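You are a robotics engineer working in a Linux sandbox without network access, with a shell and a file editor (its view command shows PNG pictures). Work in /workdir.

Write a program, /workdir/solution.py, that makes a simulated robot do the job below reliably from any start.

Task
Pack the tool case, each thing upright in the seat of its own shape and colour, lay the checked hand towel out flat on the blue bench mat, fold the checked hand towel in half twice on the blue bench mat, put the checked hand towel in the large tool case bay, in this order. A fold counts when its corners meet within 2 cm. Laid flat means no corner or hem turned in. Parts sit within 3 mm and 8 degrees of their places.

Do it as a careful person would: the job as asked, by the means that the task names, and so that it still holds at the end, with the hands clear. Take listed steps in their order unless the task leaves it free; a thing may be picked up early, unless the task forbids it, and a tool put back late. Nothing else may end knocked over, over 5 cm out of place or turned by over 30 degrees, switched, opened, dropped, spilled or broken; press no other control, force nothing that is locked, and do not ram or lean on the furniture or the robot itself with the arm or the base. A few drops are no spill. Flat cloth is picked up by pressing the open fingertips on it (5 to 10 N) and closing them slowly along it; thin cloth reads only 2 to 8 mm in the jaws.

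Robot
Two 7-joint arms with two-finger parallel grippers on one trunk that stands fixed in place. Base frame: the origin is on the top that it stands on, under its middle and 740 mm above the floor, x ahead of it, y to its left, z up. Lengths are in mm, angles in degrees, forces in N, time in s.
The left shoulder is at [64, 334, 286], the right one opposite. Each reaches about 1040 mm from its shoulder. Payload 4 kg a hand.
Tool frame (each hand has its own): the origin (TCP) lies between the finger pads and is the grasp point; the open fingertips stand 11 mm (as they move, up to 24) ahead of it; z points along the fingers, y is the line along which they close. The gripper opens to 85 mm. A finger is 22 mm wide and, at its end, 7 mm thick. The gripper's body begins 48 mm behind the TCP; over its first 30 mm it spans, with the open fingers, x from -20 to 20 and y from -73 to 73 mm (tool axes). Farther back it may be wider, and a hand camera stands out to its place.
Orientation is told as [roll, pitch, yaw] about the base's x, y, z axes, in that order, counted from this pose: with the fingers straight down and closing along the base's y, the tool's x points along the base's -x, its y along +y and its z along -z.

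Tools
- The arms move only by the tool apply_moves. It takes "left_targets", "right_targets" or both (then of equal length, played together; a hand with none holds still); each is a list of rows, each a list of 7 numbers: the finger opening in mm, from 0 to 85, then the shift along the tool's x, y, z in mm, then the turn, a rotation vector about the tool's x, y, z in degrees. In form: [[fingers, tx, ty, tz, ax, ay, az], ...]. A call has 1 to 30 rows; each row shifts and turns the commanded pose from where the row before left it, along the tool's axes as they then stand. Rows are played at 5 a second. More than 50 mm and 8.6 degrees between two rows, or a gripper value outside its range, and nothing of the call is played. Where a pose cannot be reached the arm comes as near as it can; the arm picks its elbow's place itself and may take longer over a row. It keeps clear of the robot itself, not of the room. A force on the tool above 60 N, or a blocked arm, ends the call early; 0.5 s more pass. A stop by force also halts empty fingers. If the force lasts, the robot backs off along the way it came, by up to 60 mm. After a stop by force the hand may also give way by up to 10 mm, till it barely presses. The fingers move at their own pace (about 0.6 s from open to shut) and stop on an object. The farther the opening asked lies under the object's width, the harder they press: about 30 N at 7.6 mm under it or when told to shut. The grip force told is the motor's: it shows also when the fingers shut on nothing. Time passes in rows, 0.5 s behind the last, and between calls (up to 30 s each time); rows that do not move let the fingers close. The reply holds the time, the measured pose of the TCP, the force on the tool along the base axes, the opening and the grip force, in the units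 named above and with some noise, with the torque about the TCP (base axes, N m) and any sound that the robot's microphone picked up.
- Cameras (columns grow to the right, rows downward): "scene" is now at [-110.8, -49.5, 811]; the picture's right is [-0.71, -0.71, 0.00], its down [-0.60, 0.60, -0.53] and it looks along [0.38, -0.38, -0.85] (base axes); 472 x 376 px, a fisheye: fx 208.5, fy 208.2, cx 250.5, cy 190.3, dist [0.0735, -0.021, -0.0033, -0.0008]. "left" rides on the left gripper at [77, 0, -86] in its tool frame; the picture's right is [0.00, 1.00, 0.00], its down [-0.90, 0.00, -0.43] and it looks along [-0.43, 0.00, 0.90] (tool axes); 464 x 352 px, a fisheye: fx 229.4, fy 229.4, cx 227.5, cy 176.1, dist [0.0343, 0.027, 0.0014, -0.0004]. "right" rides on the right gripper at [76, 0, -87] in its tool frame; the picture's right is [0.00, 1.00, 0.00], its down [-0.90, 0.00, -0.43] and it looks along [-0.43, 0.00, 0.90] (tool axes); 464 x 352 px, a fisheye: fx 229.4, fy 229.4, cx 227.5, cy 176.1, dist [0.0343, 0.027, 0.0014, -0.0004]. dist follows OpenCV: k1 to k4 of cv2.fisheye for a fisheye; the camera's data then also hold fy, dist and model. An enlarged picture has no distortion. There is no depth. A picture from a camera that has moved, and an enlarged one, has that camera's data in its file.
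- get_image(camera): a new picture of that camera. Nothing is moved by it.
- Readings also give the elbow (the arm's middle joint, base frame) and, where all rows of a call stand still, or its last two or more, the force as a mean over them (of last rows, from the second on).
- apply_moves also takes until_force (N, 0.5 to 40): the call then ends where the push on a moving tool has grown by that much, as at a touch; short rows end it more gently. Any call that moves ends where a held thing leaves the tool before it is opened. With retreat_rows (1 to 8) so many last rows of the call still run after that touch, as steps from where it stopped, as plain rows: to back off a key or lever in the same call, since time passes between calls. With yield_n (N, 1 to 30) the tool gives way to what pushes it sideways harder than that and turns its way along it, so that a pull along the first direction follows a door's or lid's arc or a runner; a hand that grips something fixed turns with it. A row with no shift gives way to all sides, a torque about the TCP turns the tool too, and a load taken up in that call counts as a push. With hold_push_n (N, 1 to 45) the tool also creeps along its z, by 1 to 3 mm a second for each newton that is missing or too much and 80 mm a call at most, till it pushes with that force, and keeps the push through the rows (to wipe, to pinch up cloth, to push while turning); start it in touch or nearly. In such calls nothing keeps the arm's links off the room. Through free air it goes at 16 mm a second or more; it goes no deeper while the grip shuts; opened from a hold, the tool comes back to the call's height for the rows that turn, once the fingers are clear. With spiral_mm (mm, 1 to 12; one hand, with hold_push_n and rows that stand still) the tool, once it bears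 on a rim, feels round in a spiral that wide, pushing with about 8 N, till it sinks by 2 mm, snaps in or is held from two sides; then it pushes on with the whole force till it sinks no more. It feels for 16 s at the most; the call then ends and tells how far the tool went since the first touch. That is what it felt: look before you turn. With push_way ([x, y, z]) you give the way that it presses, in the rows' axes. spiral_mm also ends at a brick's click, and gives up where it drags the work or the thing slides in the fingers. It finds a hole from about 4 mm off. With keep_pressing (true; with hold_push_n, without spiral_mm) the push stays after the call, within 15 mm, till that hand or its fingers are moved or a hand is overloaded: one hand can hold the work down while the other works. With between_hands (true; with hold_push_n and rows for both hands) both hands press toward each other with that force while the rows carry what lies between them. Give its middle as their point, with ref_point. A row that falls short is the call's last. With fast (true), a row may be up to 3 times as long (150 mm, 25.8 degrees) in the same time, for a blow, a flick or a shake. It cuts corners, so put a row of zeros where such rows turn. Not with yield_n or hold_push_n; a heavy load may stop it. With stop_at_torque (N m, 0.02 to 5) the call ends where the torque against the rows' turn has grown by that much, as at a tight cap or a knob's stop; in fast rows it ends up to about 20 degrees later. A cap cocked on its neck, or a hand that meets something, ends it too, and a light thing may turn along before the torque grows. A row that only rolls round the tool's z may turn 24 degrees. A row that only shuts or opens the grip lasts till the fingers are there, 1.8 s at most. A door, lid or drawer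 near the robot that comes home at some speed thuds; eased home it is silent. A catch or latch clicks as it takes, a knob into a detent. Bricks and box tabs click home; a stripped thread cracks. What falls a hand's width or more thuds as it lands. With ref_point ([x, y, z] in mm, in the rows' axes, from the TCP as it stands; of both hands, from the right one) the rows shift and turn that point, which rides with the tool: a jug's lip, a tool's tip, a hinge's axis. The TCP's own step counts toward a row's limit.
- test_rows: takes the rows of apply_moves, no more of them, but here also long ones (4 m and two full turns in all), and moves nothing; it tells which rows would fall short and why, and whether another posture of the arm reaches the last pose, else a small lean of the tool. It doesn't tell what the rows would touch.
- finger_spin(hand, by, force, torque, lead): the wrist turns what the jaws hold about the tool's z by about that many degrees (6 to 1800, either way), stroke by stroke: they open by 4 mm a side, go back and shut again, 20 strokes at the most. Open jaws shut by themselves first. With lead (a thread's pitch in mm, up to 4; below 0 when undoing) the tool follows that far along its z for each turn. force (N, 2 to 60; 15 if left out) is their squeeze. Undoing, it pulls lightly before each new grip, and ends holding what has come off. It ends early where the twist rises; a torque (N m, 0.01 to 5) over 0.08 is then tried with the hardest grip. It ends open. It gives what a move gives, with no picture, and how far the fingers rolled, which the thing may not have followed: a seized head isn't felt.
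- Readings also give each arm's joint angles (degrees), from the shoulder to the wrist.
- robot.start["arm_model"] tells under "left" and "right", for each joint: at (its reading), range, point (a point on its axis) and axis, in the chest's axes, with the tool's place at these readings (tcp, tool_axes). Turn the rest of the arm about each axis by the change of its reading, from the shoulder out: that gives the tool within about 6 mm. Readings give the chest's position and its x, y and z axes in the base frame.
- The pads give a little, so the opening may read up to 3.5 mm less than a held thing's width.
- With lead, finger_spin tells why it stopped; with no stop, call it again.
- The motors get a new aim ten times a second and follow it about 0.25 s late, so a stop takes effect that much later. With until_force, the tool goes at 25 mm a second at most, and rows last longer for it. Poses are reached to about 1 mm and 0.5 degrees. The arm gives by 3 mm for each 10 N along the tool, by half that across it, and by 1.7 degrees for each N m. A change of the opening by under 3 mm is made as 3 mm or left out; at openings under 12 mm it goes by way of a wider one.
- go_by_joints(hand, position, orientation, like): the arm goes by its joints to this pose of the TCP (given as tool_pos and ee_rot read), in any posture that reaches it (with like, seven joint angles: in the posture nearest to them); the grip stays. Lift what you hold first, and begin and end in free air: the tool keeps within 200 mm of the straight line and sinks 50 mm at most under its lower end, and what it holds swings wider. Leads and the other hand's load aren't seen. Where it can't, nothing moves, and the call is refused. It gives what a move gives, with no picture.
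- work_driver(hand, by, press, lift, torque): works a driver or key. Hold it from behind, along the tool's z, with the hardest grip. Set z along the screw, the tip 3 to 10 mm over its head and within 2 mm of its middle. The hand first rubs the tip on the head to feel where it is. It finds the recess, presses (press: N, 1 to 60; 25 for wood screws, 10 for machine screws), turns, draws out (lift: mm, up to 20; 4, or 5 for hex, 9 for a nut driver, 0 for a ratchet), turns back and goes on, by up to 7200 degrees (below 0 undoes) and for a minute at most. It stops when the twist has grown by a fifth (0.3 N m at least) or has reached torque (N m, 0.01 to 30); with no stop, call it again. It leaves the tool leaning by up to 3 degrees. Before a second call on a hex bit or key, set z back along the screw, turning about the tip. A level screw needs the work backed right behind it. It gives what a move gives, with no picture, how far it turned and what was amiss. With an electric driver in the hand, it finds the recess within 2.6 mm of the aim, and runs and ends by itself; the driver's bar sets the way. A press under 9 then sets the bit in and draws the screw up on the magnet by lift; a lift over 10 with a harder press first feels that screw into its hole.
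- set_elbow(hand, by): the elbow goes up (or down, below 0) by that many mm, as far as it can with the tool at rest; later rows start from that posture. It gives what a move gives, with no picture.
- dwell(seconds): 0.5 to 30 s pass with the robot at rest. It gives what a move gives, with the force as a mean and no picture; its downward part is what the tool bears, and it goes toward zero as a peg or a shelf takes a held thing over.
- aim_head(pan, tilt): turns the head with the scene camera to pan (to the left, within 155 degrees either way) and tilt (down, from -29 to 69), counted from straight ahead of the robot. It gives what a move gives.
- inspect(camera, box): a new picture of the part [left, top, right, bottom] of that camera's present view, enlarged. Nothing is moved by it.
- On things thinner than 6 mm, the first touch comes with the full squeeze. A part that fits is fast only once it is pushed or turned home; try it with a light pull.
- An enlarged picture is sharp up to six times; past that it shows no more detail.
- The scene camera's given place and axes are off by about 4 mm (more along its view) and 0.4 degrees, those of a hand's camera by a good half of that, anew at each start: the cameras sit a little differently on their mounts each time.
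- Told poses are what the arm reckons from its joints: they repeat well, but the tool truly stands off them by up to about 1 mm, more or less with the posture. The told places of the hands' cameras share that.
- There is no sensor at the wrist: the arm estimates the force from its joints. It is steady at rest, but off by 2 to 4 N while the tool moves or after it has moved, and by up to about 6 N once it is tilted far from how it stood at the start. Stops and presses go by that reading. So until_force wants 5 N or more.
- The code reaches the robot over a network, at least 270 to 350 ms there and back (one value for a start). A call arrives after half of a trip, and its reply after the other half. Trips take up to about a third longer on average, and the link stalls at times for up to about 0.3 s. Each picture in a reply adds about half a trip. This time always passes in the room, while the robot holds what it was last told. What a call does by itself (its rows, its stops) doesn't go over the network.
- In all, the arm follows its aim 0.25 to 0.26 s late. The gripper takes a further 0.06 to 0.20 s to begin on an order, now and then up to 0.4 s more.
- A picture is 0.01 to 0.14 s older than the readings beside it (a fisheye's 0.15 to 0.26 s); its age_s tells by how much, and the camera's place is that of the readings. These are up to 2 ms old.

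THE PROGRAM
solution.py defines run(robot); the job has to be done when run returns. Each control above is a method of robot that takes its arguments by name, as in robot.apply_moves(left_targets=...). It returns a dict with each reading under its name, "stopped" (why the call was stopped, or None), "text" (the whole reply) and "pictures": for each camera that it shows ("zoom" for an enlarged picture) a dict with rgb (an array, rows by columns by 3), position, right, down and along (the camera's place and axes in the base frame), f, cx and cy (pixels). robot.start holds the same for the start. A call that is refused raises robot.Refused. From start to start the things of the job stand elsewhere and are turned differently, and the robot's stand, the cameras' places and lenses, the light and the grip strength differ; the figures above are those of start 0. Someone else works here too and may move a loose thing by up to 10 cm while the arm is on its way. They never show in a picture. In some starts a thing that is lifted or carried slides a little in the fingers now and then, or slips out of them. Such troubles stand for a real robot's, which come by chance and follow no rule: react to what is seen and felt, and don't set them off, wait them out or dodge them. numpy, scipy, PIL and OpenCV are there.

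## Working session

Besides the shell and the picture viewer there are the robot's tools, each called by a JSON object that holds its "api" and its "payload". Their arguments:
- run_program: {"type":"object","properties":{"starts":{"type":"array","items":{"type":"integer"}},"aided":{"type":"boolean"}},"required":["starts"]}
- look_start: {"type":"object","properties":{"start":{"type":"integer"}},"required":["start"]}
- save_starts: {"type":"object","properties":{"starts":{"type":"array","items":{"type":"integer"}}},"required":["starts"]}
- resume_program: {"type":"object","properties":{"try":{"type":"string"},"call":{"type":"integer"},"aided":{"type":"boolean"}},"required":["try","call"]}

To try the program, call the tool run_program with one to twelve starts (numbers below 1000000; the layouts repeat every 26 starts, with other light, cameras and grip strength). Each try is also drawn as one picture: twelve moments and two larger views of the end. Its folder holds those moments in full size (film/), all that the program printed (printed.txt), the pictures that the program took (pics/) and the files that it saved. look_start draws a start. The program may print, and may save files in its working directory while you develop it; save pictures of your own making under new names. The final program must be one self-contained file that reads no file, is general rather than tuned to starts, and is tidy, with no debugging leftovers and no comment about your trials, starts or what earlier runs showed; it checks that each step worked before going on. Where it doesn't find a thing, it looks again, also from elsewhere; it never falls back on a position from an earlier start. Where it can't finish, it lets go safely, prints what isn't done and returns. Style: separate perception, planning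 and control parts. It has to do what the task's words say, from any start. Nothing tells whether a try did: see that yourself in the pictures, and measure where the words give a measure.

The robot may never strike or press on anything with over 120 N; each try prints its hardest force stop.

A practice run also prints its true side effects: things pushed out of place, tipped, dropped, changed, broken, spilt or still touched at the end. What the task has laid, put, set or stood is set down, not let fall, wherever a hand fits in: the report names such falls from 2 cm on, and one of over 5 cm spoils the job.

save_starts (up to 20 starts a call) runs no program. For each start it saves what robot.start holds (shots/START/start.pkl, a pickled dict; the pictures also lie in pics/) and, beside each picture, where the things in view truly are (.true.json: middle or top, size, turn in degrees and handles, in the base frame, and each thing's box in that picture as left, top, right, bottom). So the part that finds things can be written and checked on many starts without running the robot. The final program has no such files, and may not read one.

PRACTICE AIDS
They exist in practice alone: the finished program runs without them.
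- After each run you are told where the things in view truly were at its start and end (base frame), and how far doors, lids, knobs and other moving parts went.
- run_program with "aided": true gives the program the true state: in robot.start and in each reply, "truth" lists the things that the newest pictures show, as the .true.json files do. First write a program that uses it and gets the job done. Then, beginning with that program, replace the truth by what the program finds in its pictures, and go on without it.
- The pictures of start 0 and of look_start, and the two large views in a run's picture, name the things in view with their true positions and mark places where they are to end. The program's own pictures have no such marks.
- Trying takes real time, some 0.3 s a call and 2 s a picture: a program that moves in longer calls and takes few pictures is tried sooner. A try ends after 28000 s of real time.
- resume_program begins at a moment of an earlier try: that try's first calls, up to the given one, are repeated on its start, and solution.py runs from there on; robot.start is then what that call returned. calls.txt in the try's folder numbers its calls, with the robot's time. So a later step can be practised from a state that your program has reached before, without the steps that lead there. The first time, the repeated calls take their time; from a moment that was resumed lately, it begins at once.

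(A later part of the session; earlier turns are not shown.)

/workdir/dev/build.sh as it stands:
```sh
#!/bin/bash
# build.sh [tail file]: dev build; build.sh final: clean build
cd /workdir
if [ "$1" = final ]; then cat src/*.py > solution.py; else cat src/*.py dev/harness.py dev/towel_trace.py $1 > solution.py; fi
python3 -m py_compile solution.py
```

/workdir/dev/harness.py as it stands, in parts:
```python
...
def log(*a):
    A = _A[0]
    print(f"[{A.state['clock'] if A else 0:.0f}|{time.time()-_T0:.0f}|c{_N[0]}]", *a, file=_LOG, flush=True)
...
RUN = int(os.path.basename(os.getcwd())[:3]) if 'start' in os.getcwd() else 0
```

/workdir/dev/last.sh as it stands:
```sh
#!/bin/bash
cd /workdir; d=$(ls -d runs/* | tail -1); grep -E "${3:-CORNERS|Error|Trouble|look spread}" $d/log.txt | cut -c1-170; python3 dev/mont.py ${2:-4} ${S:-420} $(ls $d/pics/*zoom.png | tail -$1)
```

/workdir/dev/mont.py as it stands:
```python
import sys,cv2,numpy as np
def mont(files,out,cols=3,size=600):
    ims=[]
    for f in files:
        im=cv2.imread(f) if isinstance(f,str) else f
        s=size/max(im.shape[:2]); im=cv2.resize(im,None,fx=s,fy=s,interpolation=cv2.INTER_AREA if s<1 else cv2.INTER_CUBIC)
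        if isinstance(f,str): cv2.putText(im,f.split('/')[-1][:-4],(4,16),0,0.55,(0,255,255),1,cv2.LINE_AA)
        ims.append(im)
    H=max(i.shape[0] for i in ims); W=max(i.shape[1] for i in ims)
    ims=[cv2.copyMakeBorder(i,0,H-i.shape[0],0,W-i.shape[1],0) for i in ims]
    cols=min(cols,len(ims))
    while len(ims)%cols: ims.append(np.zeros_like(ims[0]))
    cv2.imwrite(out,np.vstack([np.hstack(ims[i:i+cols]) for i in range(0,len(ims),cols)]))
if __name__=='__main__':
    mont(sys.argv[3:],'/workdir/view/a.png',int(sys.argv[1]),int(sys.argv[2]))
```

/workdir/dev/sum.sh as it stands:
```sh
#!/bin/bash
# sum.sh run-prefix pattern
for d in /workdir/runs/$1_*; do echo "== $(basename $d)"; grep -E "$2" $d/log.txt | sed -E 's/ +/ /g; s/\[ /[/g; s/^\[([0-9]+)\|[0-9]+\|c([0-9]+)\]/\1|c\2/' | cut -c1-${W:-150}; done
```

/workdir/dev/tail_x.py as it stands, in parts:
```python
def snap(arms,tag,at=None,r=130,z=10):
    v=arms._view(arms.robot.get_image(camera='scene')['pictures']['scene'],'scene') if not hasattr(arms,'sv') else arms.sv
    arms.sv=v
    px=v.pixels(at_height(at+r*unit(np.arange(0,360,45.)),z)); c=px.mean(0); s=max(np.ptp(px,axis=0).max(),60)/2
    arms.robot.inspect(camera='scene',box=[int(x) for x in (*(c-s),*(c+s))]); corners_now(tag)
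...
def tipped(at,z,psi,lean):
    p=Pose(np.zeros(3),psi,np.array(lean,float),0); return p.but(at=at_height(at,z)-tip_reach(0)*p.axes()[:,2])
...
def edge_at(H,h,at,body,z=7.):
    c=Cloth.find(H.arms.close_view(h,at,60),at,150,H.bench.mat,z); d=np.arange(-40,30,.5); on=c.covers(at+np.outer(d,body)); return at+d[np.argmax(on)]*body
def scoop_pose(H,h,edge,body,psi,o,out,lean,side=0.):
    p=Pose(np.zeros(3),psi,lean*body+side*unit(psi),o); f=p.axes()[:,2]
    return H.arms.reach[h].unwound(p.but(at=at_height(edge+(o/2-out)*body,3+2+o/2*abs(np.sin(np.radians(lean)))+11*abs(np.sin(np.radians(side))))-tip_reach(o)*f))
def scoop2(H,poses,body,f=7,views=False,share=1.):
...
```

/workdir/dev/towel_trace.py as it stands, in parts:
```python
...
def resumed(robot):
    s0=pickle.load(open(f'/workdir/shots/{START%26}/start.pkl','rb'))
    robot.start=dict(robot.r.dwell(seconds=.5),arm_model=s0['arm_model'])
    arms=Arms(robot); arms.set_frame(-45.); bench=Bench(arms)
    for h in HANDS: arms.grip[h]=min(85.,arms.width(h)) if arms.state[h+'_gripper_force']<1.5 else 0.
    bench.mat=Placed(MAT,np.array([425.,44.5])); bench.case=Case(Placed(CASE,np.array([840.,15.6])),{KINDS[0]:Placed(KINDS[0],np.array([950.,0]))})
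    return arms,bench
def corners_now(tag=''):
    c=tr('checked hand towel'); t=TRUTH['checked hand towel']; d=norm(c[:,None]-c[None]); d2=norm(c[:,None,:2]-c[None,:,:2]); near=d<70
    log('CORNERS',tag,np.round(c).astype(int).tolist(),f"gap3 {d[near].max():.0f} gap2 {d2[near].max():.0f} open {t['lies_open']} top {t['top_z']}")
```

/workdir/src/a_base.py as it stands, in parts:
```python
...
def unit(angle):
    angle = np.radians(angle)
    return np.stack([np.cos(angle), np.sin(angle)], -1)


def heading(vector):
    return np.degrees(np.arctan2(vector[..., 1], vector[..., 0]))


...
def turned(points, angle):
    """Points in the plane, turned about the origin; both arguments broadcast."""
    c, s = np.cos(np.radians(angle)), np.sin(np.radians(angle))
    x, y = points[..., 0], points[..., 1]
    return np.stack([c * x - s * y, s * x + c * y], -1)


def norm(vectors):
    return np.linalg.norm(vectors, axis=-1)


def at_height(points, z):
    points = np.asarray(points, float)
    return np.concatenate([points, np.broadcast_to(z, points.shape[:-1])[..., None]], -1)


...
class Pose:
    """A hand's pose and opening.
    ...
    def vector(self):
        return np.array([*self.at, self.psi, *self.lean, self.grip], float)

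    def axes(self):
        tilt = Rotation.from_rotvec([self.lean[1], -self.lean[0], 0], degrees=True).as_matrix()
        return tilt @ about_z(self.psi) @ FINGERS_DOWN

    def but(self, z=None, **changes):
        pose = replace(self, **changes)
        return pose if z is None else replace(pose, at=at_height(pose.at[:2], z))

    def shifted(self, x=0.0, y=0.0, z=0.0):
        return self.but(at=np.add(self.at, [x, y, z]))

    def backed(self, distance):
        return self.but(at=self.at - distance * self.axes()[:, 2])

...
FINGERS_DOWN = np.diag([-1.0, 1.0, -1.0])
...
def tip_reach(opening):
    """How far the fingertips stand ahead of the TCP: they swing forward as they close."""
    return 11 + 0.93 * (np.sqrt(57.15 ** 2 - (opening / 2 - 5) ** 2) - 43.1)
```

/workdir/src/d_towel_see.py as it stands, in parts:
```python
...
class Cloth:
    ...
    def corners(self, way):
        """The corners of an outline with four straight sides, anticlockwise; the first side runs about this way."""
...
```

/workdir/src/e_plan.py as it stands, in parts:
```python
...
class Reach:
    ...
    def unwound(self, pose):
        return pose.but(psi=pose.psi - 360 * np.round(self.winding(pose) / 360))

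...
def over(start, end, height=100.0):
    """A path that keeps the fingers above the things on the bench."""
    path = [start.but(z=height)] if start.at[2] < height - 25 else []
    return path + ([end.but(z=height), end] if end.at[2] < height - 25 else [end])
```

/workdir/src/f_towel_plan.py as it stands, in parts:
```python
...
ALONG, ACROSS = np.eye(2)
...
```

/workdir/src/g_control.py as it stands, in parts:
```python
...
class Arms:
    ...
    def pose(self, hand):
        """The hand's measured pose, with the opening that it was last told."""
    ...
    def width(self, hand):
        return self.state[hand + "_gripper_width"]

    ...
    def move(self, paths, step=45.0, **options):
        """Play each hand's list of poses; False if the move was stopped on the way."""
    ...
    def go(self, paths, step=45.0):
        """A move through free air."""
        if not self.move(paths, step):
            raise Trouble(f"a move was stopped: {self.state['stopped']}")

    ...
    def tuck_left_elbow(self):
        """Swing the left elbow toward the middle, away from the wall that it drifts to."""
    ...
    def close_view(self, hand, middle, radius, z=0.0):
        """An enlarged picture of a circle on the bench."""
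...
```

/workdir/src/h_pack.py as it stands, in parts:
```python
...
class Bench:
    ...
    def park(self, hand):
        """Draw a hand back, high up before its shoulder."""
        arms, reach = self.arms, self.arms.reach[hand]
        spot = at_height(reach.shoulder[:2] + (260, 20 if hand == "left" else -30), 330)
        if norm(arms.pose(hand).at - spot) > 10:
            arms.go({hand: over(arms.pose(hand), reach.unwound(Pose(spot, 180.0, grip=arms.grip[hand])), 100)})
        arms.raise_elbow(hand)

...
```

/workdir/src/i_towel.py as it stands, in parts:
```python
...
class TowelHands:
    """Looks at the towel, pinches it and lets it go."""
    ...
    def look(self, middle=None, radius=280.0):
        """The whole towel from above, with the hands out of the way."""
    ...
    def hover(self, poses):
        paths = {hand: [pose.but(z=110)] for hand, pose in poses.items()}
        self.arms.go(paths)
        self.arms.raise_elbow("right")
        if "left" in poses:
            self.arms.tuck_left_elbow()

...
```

View /workdir/view/a.png

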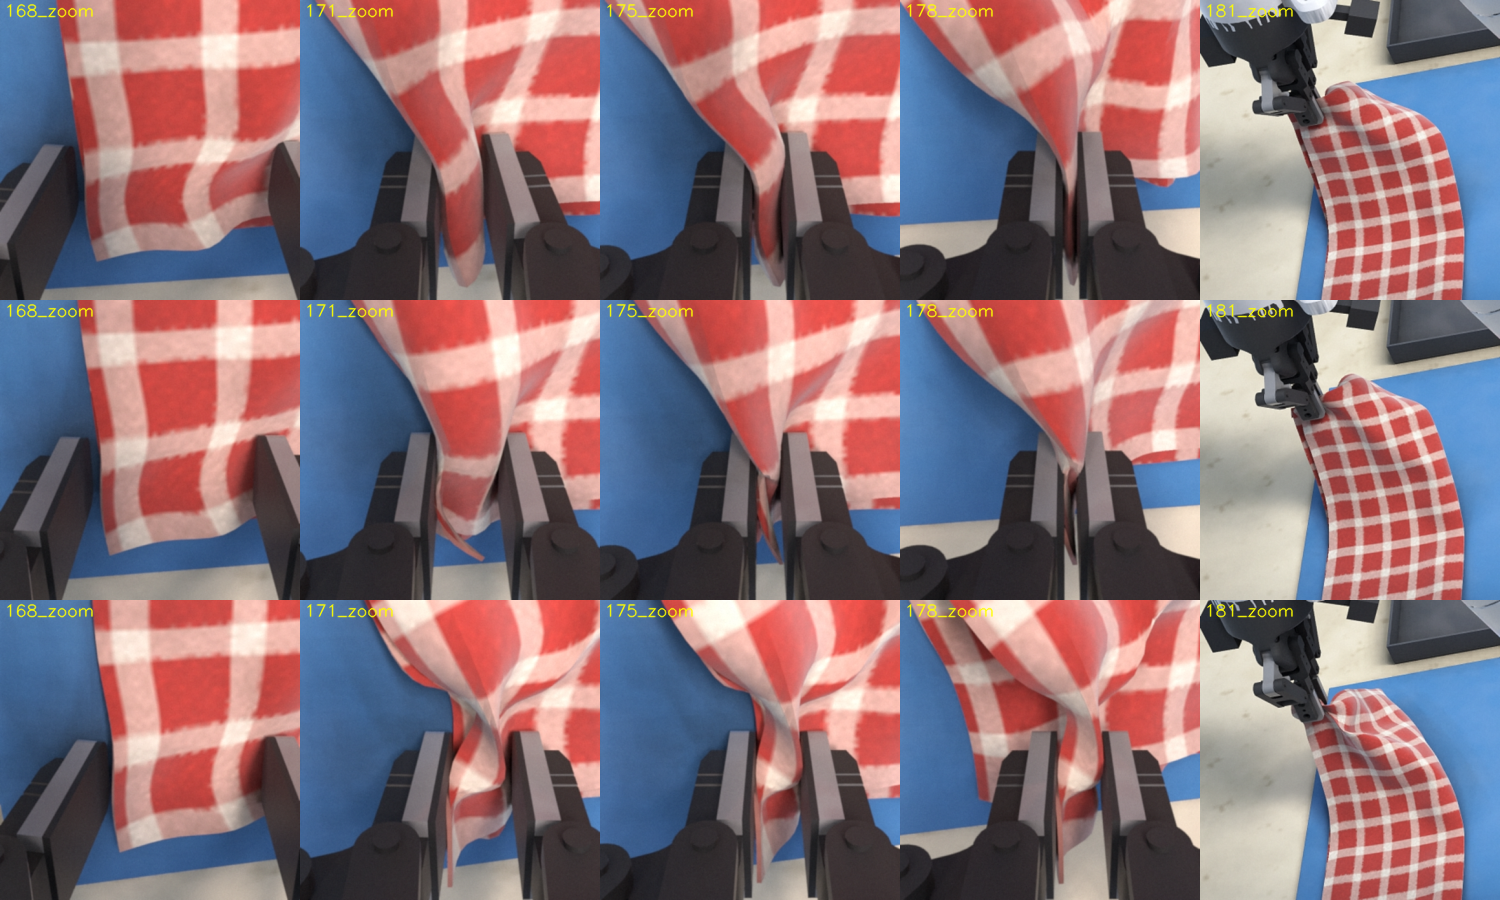

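```bash
cd /workdir && sed -n '/^def dev/,$p' runs/039_start2/solution.py | cut -c1-260; W=150 dev/sum.sh 039 'CORNERS|PINCHED|TIP'; python3 dev/mont.py 4 380 $(ls runs/039*/pics/*zoom.png | tail -8)
```

```text
def dev(robot):
    arms,bench=resumed(robot); H=TowelHands(bench)
    c=H.look(np.array([425.,120]),210); q=c.corners(ALONG); log(q); a,b=(q[0]+q[1])/2,(q[2]+q[3])/2; w=unit(heading(b-a)); ps=heading(w)
    R=leaned(H,'right',a+12*w,ps,6,40,8); H.hover({'right':R}); H.pinch({'right':R}); log('PINCHED',arms.width('right'))
    R=arms.pose('right'); two=RUN%2
    if two:
        L=leaned(H,'left',b-22*w,ps+180,22,60,12)
        arms.go({'left':[L.backed(150)]}); arms.tuck_left_elbow()
        arms.go({'right':[R.shifted(z=22)]},10.); arms.go({'left':[L.backed(70)]}); arms.close_view('left',b-30*w,70,20); corners_now('22')
        arms.go({'right':[R.shifted(z=45)]},10.); arms.close_view('left',b-30*w,70,20); corners_now('45')
        arms.go({'left':[L]},15.); arms.close_view('left',b-30*w,70,20)
        arms.go({'left':[L.but(grip=0)]*2}); log('PINCHED',arms.width('left')); arms.close_view('left',b-30*w,70,20); corners_now('clamped')
        P={'right':R.shifted(z=25),'left':L.but(grip=0)}; trail=ALONG*-1
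    else:
        P={'right':R}; trail=unit(180-20.)
        arms.go({'right':[R.shifted(z=45)]},10.); snap(arms,'45',a,200)
    arms.go({h:[p.shifted(z=200)] for h,p in P.items()},20.); snap(arms,'up',a+50*w,150,120)
    arms.go({h:[p.shifted(-70,z=205)] for h,p in P.items()},20.)
    arms.go({h:[p.shifted(-70,z=205).shifted(*(-trail*200*s),-195*s) for s in (.5,1)]+[p.shifted(-70,z=4 if not two or h=='left' else -12).shifted(*(-trail*205))] for h,p in P.items()},15.); snap(arms,'down',a+50*w,200)
    arms.move({h:[arms.pose(h).but(grip=30)]*2+[arms.pose(h).but(grip=30).backed(60)] for h in P},15.)
    H.look(np.array([460.,120]),140); corners_now('fold2')
== 039_start2
221|c10 PINCHED 3.5
230|c17 CORNERS 22 [[614, 175, 12], [617, 177, 4], [242, 167, 11], [250, 154, 6]] gap3 16 gap2 15 open 0.47 top 42.0
234|c20 CORNERS 45 [[607, 175, 12], [610, 176, 4], [252, 165, 11], [261, 152, 6]] gap3 16 gap2 15 open 0.44 top 67.0
240|c24 PINCHED 4.5
241|c26 CORNERS clamped [[592, 180, 8], [595, 181, 4], [274, 179, 7], [286, 165, 6]] gap3 18 gap2 18 open 0.41 top 67.0
244|c29 CORNERS up [[439, 199, 64], [434, 178, 47], [419, 163, 44], [420, 171, 64]] gap3 45 gap2 41 open 0.06 top 251.0
252|c32 CORNERS down [[449, 199, 4], [423, 177, 4], [412, 172, 7], [415, 182, 4]] gap3 46 gap2 46 open 0.22 top 76.0
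267|c39 CORNERS fold2 [[449, 199, 4], [422, 176, 4], [412, 172, 6], [416, 181, 4]] gap3 46 gap2 46 open 0.29 top 35.0
```

View /workdir/view/a.png

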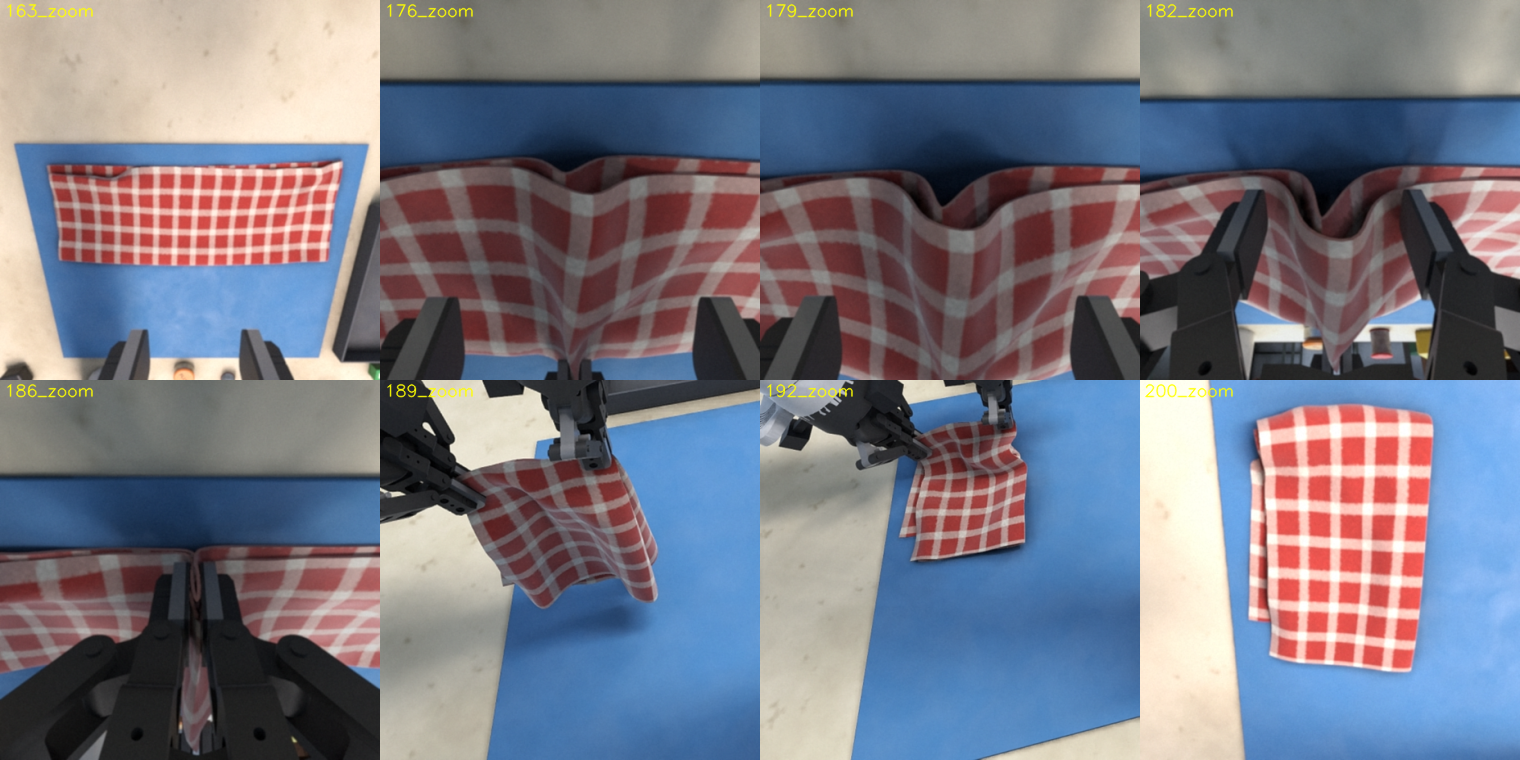

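```bash
cd /workdir && cat >> dev/xfold.py <<'E'
def jaw(tip,psi,lean,o,side):
    """pose whose finger on the given horizontal side (vector) has the tip of its pad at tip"""
    p=Pose(np.zeros(3),psi,np.array(lean,float),o); A=p.axes(); y=A[:,1]*np.sign(A[:2,1]@side)
    return p.but(at=np.array(tip,float)-tip_reach(o)*A[:,2]-y*o/2)
def arch(H,h,edge,body,psi,o,g,lean=3,f=8):
    arms=H.arms; P=scoop_pose(H,h,edge,body,psi,o,4,lean)
    arms.go({h:[P.shifted(z=20)]}); arms.move({h:[P.shifted(z=-4)]},5.,until_force=8); p=arms.pose(h)
    arms.move({h:[p]*3+[p.shifted(*(body*(o-x)/2),tip_reach(x)-tip_reach(o)).but(grip=x) for x in np.linspace(o,g,9)[1:]]},hold_push_n=f)
    p=arms.pose(h).but(grip=g+4); arms.go({h:[p.shifted(z=3),p.shifted(z=50)]},15.)
def turnover(H,h,tip,t,psi,L,lean0,lean1,end,tag,o=50):
    arms=H.arms; U=arms.reach[h].unwound
    G=U(jaw(tip,psi,-lean0*t,o,t))
    arms.go({h:over(arms.pose(h),G.backed(70))}); arms.close_view(h,tip[:2],70,15)
    arms.go({h:[G.backed(14).shifted(*(14*t))]},15.); arms.move({h:[G]},6.,until_force=10); arms.close_view(h,tip[:2],50,15)
    arms.go({h:[U(jaw(tip+[0,0,3],psi,-lean0*t,g,t)) for g in (42,34,26,18)]+[U(jaw(tip+[0,0,3],psi,-lean0*t,6,t)).but(grip=0)]*3}); log('PINCHED',arms.width(h),arms.state[h+'_gripper_force']); arms.close_view(h,tip[:2],50,15); corners_now('clamped')
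    def P(s):
        a=np.pi*s; m=(tip[:2]+end)/2; r=(tip[:2]-end)/2
        return U(tipped(m+r*np.cos(a),tip[2]+3+.72*norm(r)*np.sin(a)+6*s,psi,(-lean0+(lean0+lean1)*s)*t))
    arms.go({h:[P(s) for s in np.linspace(0,.5,7)[1:]]},20.); snap(arms,tag+' top',(tip[:2]+end)/2,150,70)
    arms.go({h:[P(s) for s in np.linspace(.5,.9,6)[1:]]},20.); snap(arms,tag+' near',end+60*t,130,30)
    arms.go({h:[P(1)]},10.); arms.close_view(h,end,70,15); corners_now(tag+' down')
    p=arms.pose(h).but(grip=16); arms.go({h:[p,p,p.backed(20).shifted(*(-12*t)),p.backed(70).shifted(*(-12*t))]},10.)
    c=H.look(end+80*t,140); corners_now(tag); return c
E
cat > dev/x1.py <<'E'
def dev(robot):
    arms,bench=resumed(robot); H=TowelHands(bench); k=RUN%2; h='right'
    c=H.look(np.array([425.,120]),210); q=c.corners(ALONG); log(q); t=unit(heading(q[1]-q[0])); w=turned(t,90)
    at=q[1]-18*t if k==0 else q[2]-18*t; body=w*(1,-1)[k]
    H.hover({h:scoop_pose(H,h,at,body,180,85,4,3)}); at=edge_at(H,h,at,body); e=edge_at(H,h,at+60*body,-t)
    arch(H,h,at,body,180+heading(t),85,42); arms.close_view(h,e,70,15); corners_now('arch')
    tip=at_height(e-20*t,3+6.5); end=tip[:2]-(393-40+4)*t-(20*body)
    turnover(H,h,tip,t,270+heading(t),393,45,35,end,'fold2')
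E
cat dev/xfold.py dev/x1.py > dev/tail_x.py && dev/build.sh dev/tail_x.py
```

```text
(no output)
```

{"api": "resume_program", "payload": {"try": "034_start2", "call": 125, "aided": true}}

```text
start 2: the program ran to its end; ended at 274 s after 49 calls; force stops 0; side effects: none; picture: runs/050_start2/film.png
truly, at the start (base frame, mm): solder reel middle [227.0, -470.0, 15.0], turned -146.0 degrees; signal finder middle [272.0, -550.0, 17.0], turned 72.0 degrees; flux tin middle [182.0, -400.0, 11.0], turned -103.0 degrees; aerial splitter middle [335.0, -629.0, 14.0], turned -76.0 degrees; fuse carton middle [445.0, -650.0, 12.0], turned -127.0 degrees; tape roll middle [431.0, -732.0, 10.0], turned -99.0 degrees; meter battery middle [526.0, -777.0, 9.0], turned -133.0 degrees; power adaptor middle [566.0, -833.0, 23.0], turned -47.0 degrees; checked hand towel middle [669.0, -272.0, 19.0], its own corners [[649.0, -323.0, 1.0], [561.0, -227.0, 2.0], [594.0, -211.0, 1.0], [771.0, -286.0, 1.0]], 21% lying open; blue bench mat top [332.0, -269.0, 3.0], turned -45.0 degrees; large tool case bay top [552.0, -530.0, 5.0], turned -45.0 degrees
truly, at the end (base frame, mm): solder reel middle [227.0, -470.0, 15.0], turned -146.0 degrees; signal finder middle [272.0, -550.0, 17.0], turned 72.0 degrees; flux tin middle [182.0, -400.0, 11.0], turned -103.0 degrees; aerial splitter middle [335.0, -629.0, 14.0], turned -76.0 degrees; fuse carton middle [445.0, -650.0, 12.0], turned -127.0 degrees; tape roll middle [431.0, -732.0, 10.0], turned -99.0 degrees; meter battery middle [526.0, -777.0, 9.0], turned -133.0 degrees; power adaptor middle [566.0, -833.0, 23.0], turned -47.0 degrees; checked hand towel middle [373.0, -197.0, 6.0], its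 own corners [[554.0, -291.0, 11.0], [557.0, -290.0, 4.0], [294.0, -10.0, 11.0], [280.0, -18.0, 5.0]], 52% lying open; blue bench mat top [332.0, -269.0, 3.0], turned -45.0 degrees; large tool case bay top [543.0, -517.0, 5.0], turned -43.0 degrees
```

```bash
cd /workdir && S=330 dev/last.sh 10 5 'CORNERS|PINCHED|Error|Trouble|stopped|short'
```

```text
[226|44|c17] CORNERS arch [[622, 197, 12], [622, 199, 4], [236, 188, 11], [243, 175, 6]] gap3 16 gap2 15 open 0.5 top 23.0
[235|53|c22] turnover<<module> r [628.4 117.7  52.9 269.8 -44.    0.2  50. ] e[24.6  0.8 11.1 -0.2] w48.8 gf0.1 F[-0.6  0.1  2.7] j[-26, 69, -25, 57, -1, 93, 54] el-71 st
[240|60|c25] PINCHED 0.0 18.2
[241|62|c27] CORNERS clamped [[622, 197, 12], [622, 199, 4], [236, 188, 11], [243, 175, 6]] gap3 16 gap2 15 open 0.5 top 23.0
[245|70|c30] CORNERS fold2 top [[622, 197, 12], [622, 199, 4], [236, 188, 11], [243, 175, 6]] gap3 16 gap2 15 open 0.5 top 23.0
[250|74|c32] CORNERS fold2 near [[622, 197, 12], [622, 199, 4], [236, 188, 11], [243, 175, 6]] gap3 16 gap2 15 open 0.5 top 23.0
[254|79|c35] CORNERS fold2 down [[622, 197, 12], [622, 199, 4], [236, 188, 11], [243, 175, 6]] gap3 16 gap2 15 open 0.5 top 23.0
[273|103|c48] CORNERS fold2 [[598, 186, 11], [599, 189, 4], [215, 201, 11], [211, 185, 5]] gap3 17 gap2 16 open 0.52 top 20.0
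```

View /workdir/view/a.png

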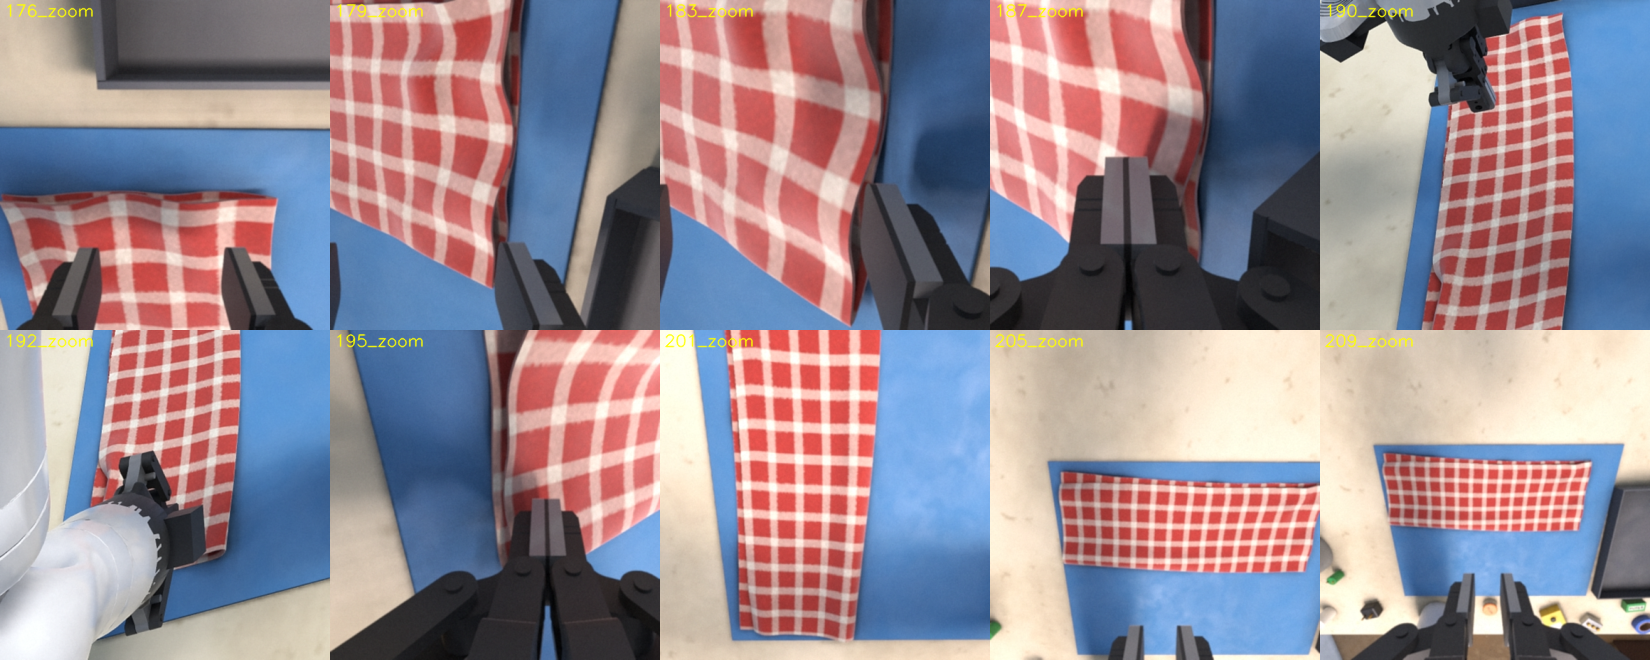

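```bash
cd /workdir && cat >> dev/xfold.py <<'E'
def from_axes(at,z,y,o,h,arms):
    z=z/norm(z); y=y-z*(y@z); y/=norm(y); A=np.stack([np.cross(y,z),y,z],1)
    lean=unit(heading(z[:2]))*np.degrees(np.arccos(-z[2])); p=Pose(np.array(at,float),0.,lean,o)
    spin=FINGERS_DOWN@p.axes().T@A@FINGERS_DOWN
    return arms.reach[h].unwound(p.but(psi=heading(spin[:2,0])))
def push_case(H):
    arms=H.arms; p=arms.reach['right'].unwound(Pose(np.array([655.,15,45]),270,grip=0)); arms.go({'right':over(arms.pose('right'),p.but(z=110))+[p]}); arms.go({'right':[p.shifted(75),p.shifted(60,z=80)]},12.)
def rolled(H,h,tip,t,lean,roll,o):
    """fingers point along -t, lower pad tip at tip, rolled about t"""
    T=np.r_[t,0]; Z=np.array([0,0,1.]); Rr=Rotation.from_rotvec(T*roll,degrees=True).as_matrix(); a=np.radians(lean)
    z=Rr@(-T*np.sin(a)-Z*np.cos(a)); y=Rr@(T*np.cos(a)-Z*np.sin(a))
    return from_axes(tip-tip_reach(o)*z-y*o/2,z,y,o,h,H.arms)
def carry(H,h,tip,t,lean0,lean1,end,tag,arc=.72):
    arms=H.arms
    def P(s):
        a=np.pi*s; m=(tip[:2]+end)/2; r=(tip[:2]-end)/2
        return rolled(H,h,at_height(m+r*np.cos(a),15+arc*norm(r)*np.sin(a)),t,lean0-(lean0+lean1)*s,0,0)
    arms.go({h:[P(s) for s in np.linspace(0,.5,7)[1:]]},20.); snap(arms,tag+' top',(tip[:2]+end)/2,150,70)
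    arms.go({h:[P(s) for s in np.linspace(.5,.9,6)[1:]]},20.); arms.close_view(h,end+20*t,90,30); corners_now(tag+' near')
    arms.go({h:[P(1)]},10.); arms.close_view(h,end,70,15); corners_now(tag+' down')
    p=arms.pose(h).but(grip=16); arms.go({h:[p,p,p.backed(20).shifted(*(-12*t)),p.backed(70).shifted(*(-12*t))]},10.)
    c=H.look(end+80*t,140); corners_now(tag); return c
E
cat > dev/x1.py <<'E'
def dev(robot):
    arms,bench=resumed(robot); H=TowelHands(bench); k=RUN%2; h='right'; push_case(H)
    c=H.look(np.array([425.,120]),210); q=c.corners(ALONG); log(q); t=unit(heading(q[1]-q[0])); w=turned(t,90)
    at=q[1]-70*t
    def LP(at): return scoop_pose(H,'left',at,w,heading(t),50,4,4,12)
    tip=at_height(q[1]-18*t+62*w,17); G=rolled(H,h,tip,t,48,-15,45); log(G.vector())
    arms.go({h:over(arms.pose(h),G.backed(110)),}); arms.go({'left':[LP(at).but(z=110)]}); arms.tuck_left_elbow(); at=edge_at(H,'left',at,w)
    scoop2(H,{'left':LP(at)},w,9); L=arms.pose('left')
    arms.go({'left':[L.shifted(*(-8*w),25).but(lean=L.lean+15*w)]},10.); arms.close_view(h,tip[:2],80,20); corners_now('25')
    arms.go({'left':[L.shifted(*(-20*w),45).but(lean=L.lean+30*w)]},10.); arms.close_view(h,tip[:2],80,20); snap(arms,'45',tip[:2],110,20)
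    arms.go({h:[G.backed(10).shifted(*(25*t))]},15.); arms.close_view(h,tip[:2],60,20); arms.move({h:[G]},6.,until_force=10); arms.close_view(h,tip[:2],50,15)
    arms.go({h:[rolled(H,h,tip+[0,0,5],t,48,-15,g) for g in (37,28,18)]+[rolled(H,h,tip+[0,0,5],t,48,-15,6).but(grip=0)]*3}); log('PINCHED',arms.width(h),arms.state[h+'_gripper_force']); arms.close_view(h,tip[:2],50,15); corners_now('clamped')
    L=arms.pose('left').but(grip=25); arms.go({'left':[L,L,L.backed(80)]},20.); bench.park('left')
    if arms.width(h)>1: carry(H,h,tip,t,48,35,tip[:2]-(393-40+4)*t+10*w,'fold2')
E
cat dev/xfold.py dev/x1.py > dev/tail_x.py && dev/build.sh dev/tail_x.py
```

```text
(no output)
```

{"api": "resume_program", "payload": {"try": "034_start2", "call": 125, "aided": true}}

```text
start 2: the program ran to its end; ended at 271 s after 41 calls; force stops 0; side effects: none; picture: runs/051_start2/film.png
truly, at the start (base frame, mm): solder reel middle [227.0, -470.0, 15.0], turned -146.0 degrees; signal finder middle [272.0, -550.0, 17.0], turned 72.0 degrees; flux tin middle [182.0, -400.0, 11.0], turned -103.0 degrees; aerial splitter middle [335.0, -629.0, 14.0], turned -76.0 degrees; fuse carton middle [445.0, -650.0, 12.0], turned -127.0 degrees; tape roll middle [431.0, -732.0, 10.0], turned -99.0 degrees; meter battery middle [526.0, -777.0, 9.0], turned -133.0 degrees; power adaptor middle [566.0, -833.0, 23.0], turned -47.0 degrees; checked hand towel middle [669.0, -272.0, 19.0], its own corners [[649.0, -323.0, 1.0], [561.0, -227.0, 2.0], [594.0, -211.0, 1.0], [771.0, -286.0, 1.0]], 21% lying open; blue bench mat top [332.0, -269.0, 3.0], turned -45.0 degrees; large tool case bay top [552.0, -530.0, 5.0], turned -45.0 degrees
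truly, at the end (base frame, mm): solder reel middle [227.0, -470.0, 15.0], turned -146.0 degrees; signal finder middle [272.0, -550.0, 17.0], turned 72.0 degrees; flux tin middle [182.0, -400.0, 11.0], turned -103.0 degrees; aerial splitter middle [335.0, -629.0, 14.0], turned -76.0 degrees; fuse carton middle [445.0, -650.0, 12.0], turned -127.0 degrees; tape roll middle [431.0, -732.0, 10.0], turned -99.0 degrees; power adaptor middle [566.0, -833.0, 23.0], turned -47.0 degrees; checked hand towel middle [400.0, -217.0, 7.0], its own corners [[582.0, -308.0, 12.0], [583.0, -306.0, 4.0], [295.0, -41.0, 12.0], [291.0, -55.0, 6.0]], 49% lying open; blue bench mat top [332.0, -269.0, 3.0], turned -45.0 degrees; large tool case bay top [597.0, -576.0, 5.0], turned -44.0 degrees; tool case middle [651.0, -629.0, 18.0], turned -44.0 degrees
```

```bash
cd /workdir && S=330 dev/last.sh 10 5 'CORNERS|PINCHED|Error|Trouble|stopped|short'
```

```text
[220|24|c9] <module><_run_code r [658.1 138.7 144.7 263.7 -42.5  -9.2  45. ] e[-30.9  -2.6  26.5   0.4] w45.5 gf0.1 F[-1.3  1.   0. ] j[-17, 70, -18, 33, -2, 117, 43] el-
[241|64|c20] PINCHED [7.5] [3.8]
[244|77|c23] CORNERS 25 [[629, 194, 12], [629, 196, 4], [238, 180, 12], [245, 167, 6]] gap3 16 gap2 15 open 0.48 top 37.0
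[245|81|c24] <module><_run_code l [551.2  88.5  41.7  -0.2  12.1  17.5   0. ] e[ -2.1  16.9 -33.4  -0.3] w2.5 gf19.5 F[-0.9 -0.8 -1.4] j[68, 85, 21, 3, 0, 88, 158] el119 
[247|91|c28] CORNERS 45 [[629, 194, 12], [629, 196, 4], [238, 180, 12], [245, 167, 6]] gap3 16 gap2 15 open 0.48 top 37.0
[258|123|c35] PINCHED 0.0 18.9
[260|128|c37] CORNERS clamped [[629, 194, 12], [629, 196, 4], [238, 180, 12], [245, 167, 6]] gap3 16 gap2 15 open 0.48 top 37.0
```

View /workdir/view/a.png

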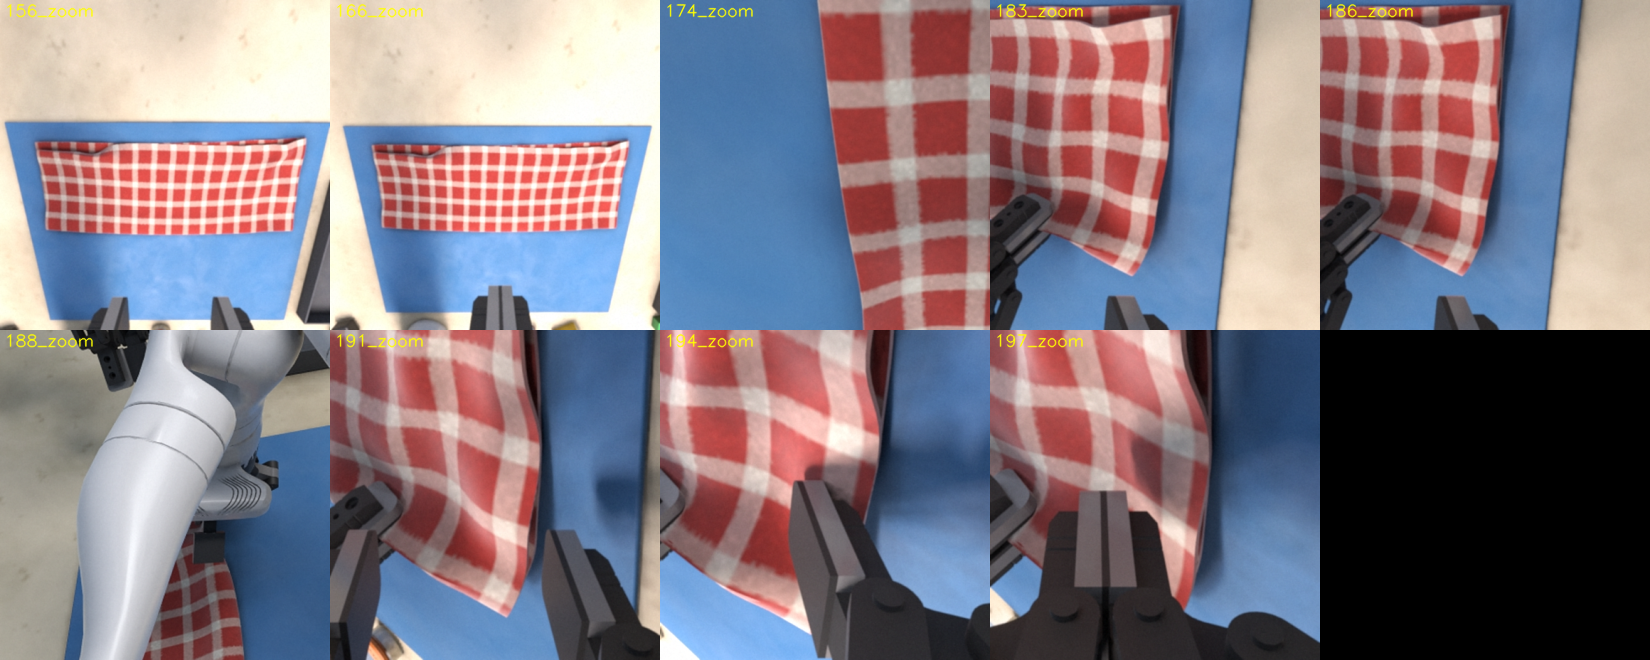

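```bash
cd /workdir && python3 - <<'E'
s=open('dev/x1.py').read()
s=s.replace("50,4,4,12)","50,4,4,24)").replace("L.lean+15*w","L.lean+5*w").replace("L.lean+30*w","L.lean+10*w").replace("G.backed(110)","G.backed(80)").replace("snap(arms,'45',tip[:2],110,20)","corners_now('45')")
open('dev/x1.py','w').write(s)
E
cat dev/xfold.py dev/x1.py > dev/tail_x.py && dev/build.sh dev/tail_x.py
```

```text
(no output)
```

{"api": "resume_program", "payload": {"try": "034_start2", "call": 125, "aided": true}}

```text
start 2: the program ran to its end; ended at 295 s after 53 calls; force stops 0; side effects: none; picture: runs/052_start2/film.png
truly, at the start (base frame, mm): solder reel middle [227.0, -470.0, 15.0], turned -146.0 degrees; signal finder middle [272.0, -550.0, 17.0], turned 72.0 degrees; flux tin middle [182.0, -400.0, 11.0], turned -103.0 degrees; aerial splitter middle [335.0, -629.0, 14.0], turned -76.0 degrees; fuse carton middle [445.0, -650.0, 12.0], turned -127.0 degrees; tape roll middle [431.0, -732.0, 10.0], turned -99.0 degrees; meter battery middle [526.0, -777.0, 9.0], turned -133.0 degrees; power adaptor middle [566.0, -833.0, 23.0], turned -47.0 degrees; checked hand towel middle [669.0, -272.0, 19.0], its own corners [[649.0, -323.0, 1.0], [561.0, -227.0, 2.0], [594.0, -211.0, 1.0], [771.0, -286.0, 1.0]], 21% lying open; blue bench mat top [332.0, -269.0, 3.0], turned -45.0 degrees; large tool case bay top [552.0, -530.0, 5.0], turned -45.0 degrees
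truly, at the end (base frame, mm): solder reel middle [227.0, -470.0, 15.0], turned -146.0 degrees; signal finder middle [272.0, -550.0, 17.0], turned 72.0 degrees; flux tin middle [182.0, -400.0, 11.0], turned -103.0 degrees; aerial splitter middle [335.0, -629.0, 14.0], turned -76.0 degrees; fuse carton middle [445.0, -650.0, 12.0], turned -127.0 degrees; tape roll middle [431.0, -732.0, 10.0], turned -99.0 degrees; checked hand towel middle [345.0, -160.0, 11.0], its own corners [[289.0, -45.0, 29.0], [436.0, -120.0, 5.0], [301.0, -45.0, 5.0], [298.0, -61.0, 6.0]], 30% lying open; blue bench mat top [332.0, -269.0, 3.0], turned -45.0 degrees; large tool case bay top [598.0, -576.0, 5.0], turned -45.0 degrees
```

```bash
cd /workdir && S=330 dev/last.sh 10 5 'CORNERS|PINCHED|Error|Trouble|stopped|short'
```

```text
[221|18|c9] <module><_run_code r [655.2 133.6 114.4 263.5 -45.1 -10.3  45. ] e[-14.9  -2.2  15.6   0.2] w45.5 gf0.0 F[-2.9  1.6 -1.4] j[-19, 75, -26, 32, 4, 118, 41] el-1
[242|52|c20] PINCHED [8.8] [20.1]
[244|62|c23] CORNERS 25 [[626, 186, 13], [631, 193, 4], [241, 179, 12], [249, 165, 6]] gap3 17 gap2 16 open 0.47 top 42.0
[248|71|c26] CORNERS 45 [[639, 146, 5], [638, 177, 4], [245, 180, 11], [255, 167, 7]] gap3 31 gap2 31 open 0.47 top 71.0
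[259|93|c33] PINCHED 2.0 7.6
[260|97|c35] CORNERS clamped [[639, 141, 9], [637, 176, 4], [245, 180, 11], [255, 167, 7]] gap3 35 gap2 35 open 0.46 top 71.0
[275|129|c41] CORNERS fold2 top [[458, 156, 164], [503, 216, 5], [245, 180, 11], [255, 167, 7]] gap3 17 gap2 16 open 0.38 top 164.0
[281|140|c44] CORNERS fold2 near [[265, 165, 83], [397, 224, 6], [244, 180, 9], [255, 167, 6]] gap3 17 gap2 17 open 0.3 top 83.0
[285|148|c47] CORNERS fold2 down [[236, 170, 30], [392, 224, 6], [245, 181, 7], [254, 168, 6]] gap3 30 gap2 18 open 0.3 top 42.0
[294|157|c52] CORNERS fold2 [[236, 173, 29], [393, 223, 5], [245, 181, 5], [254, 168, 6]] gap3 29 gap2 18 open 0.3 top 38.0
```

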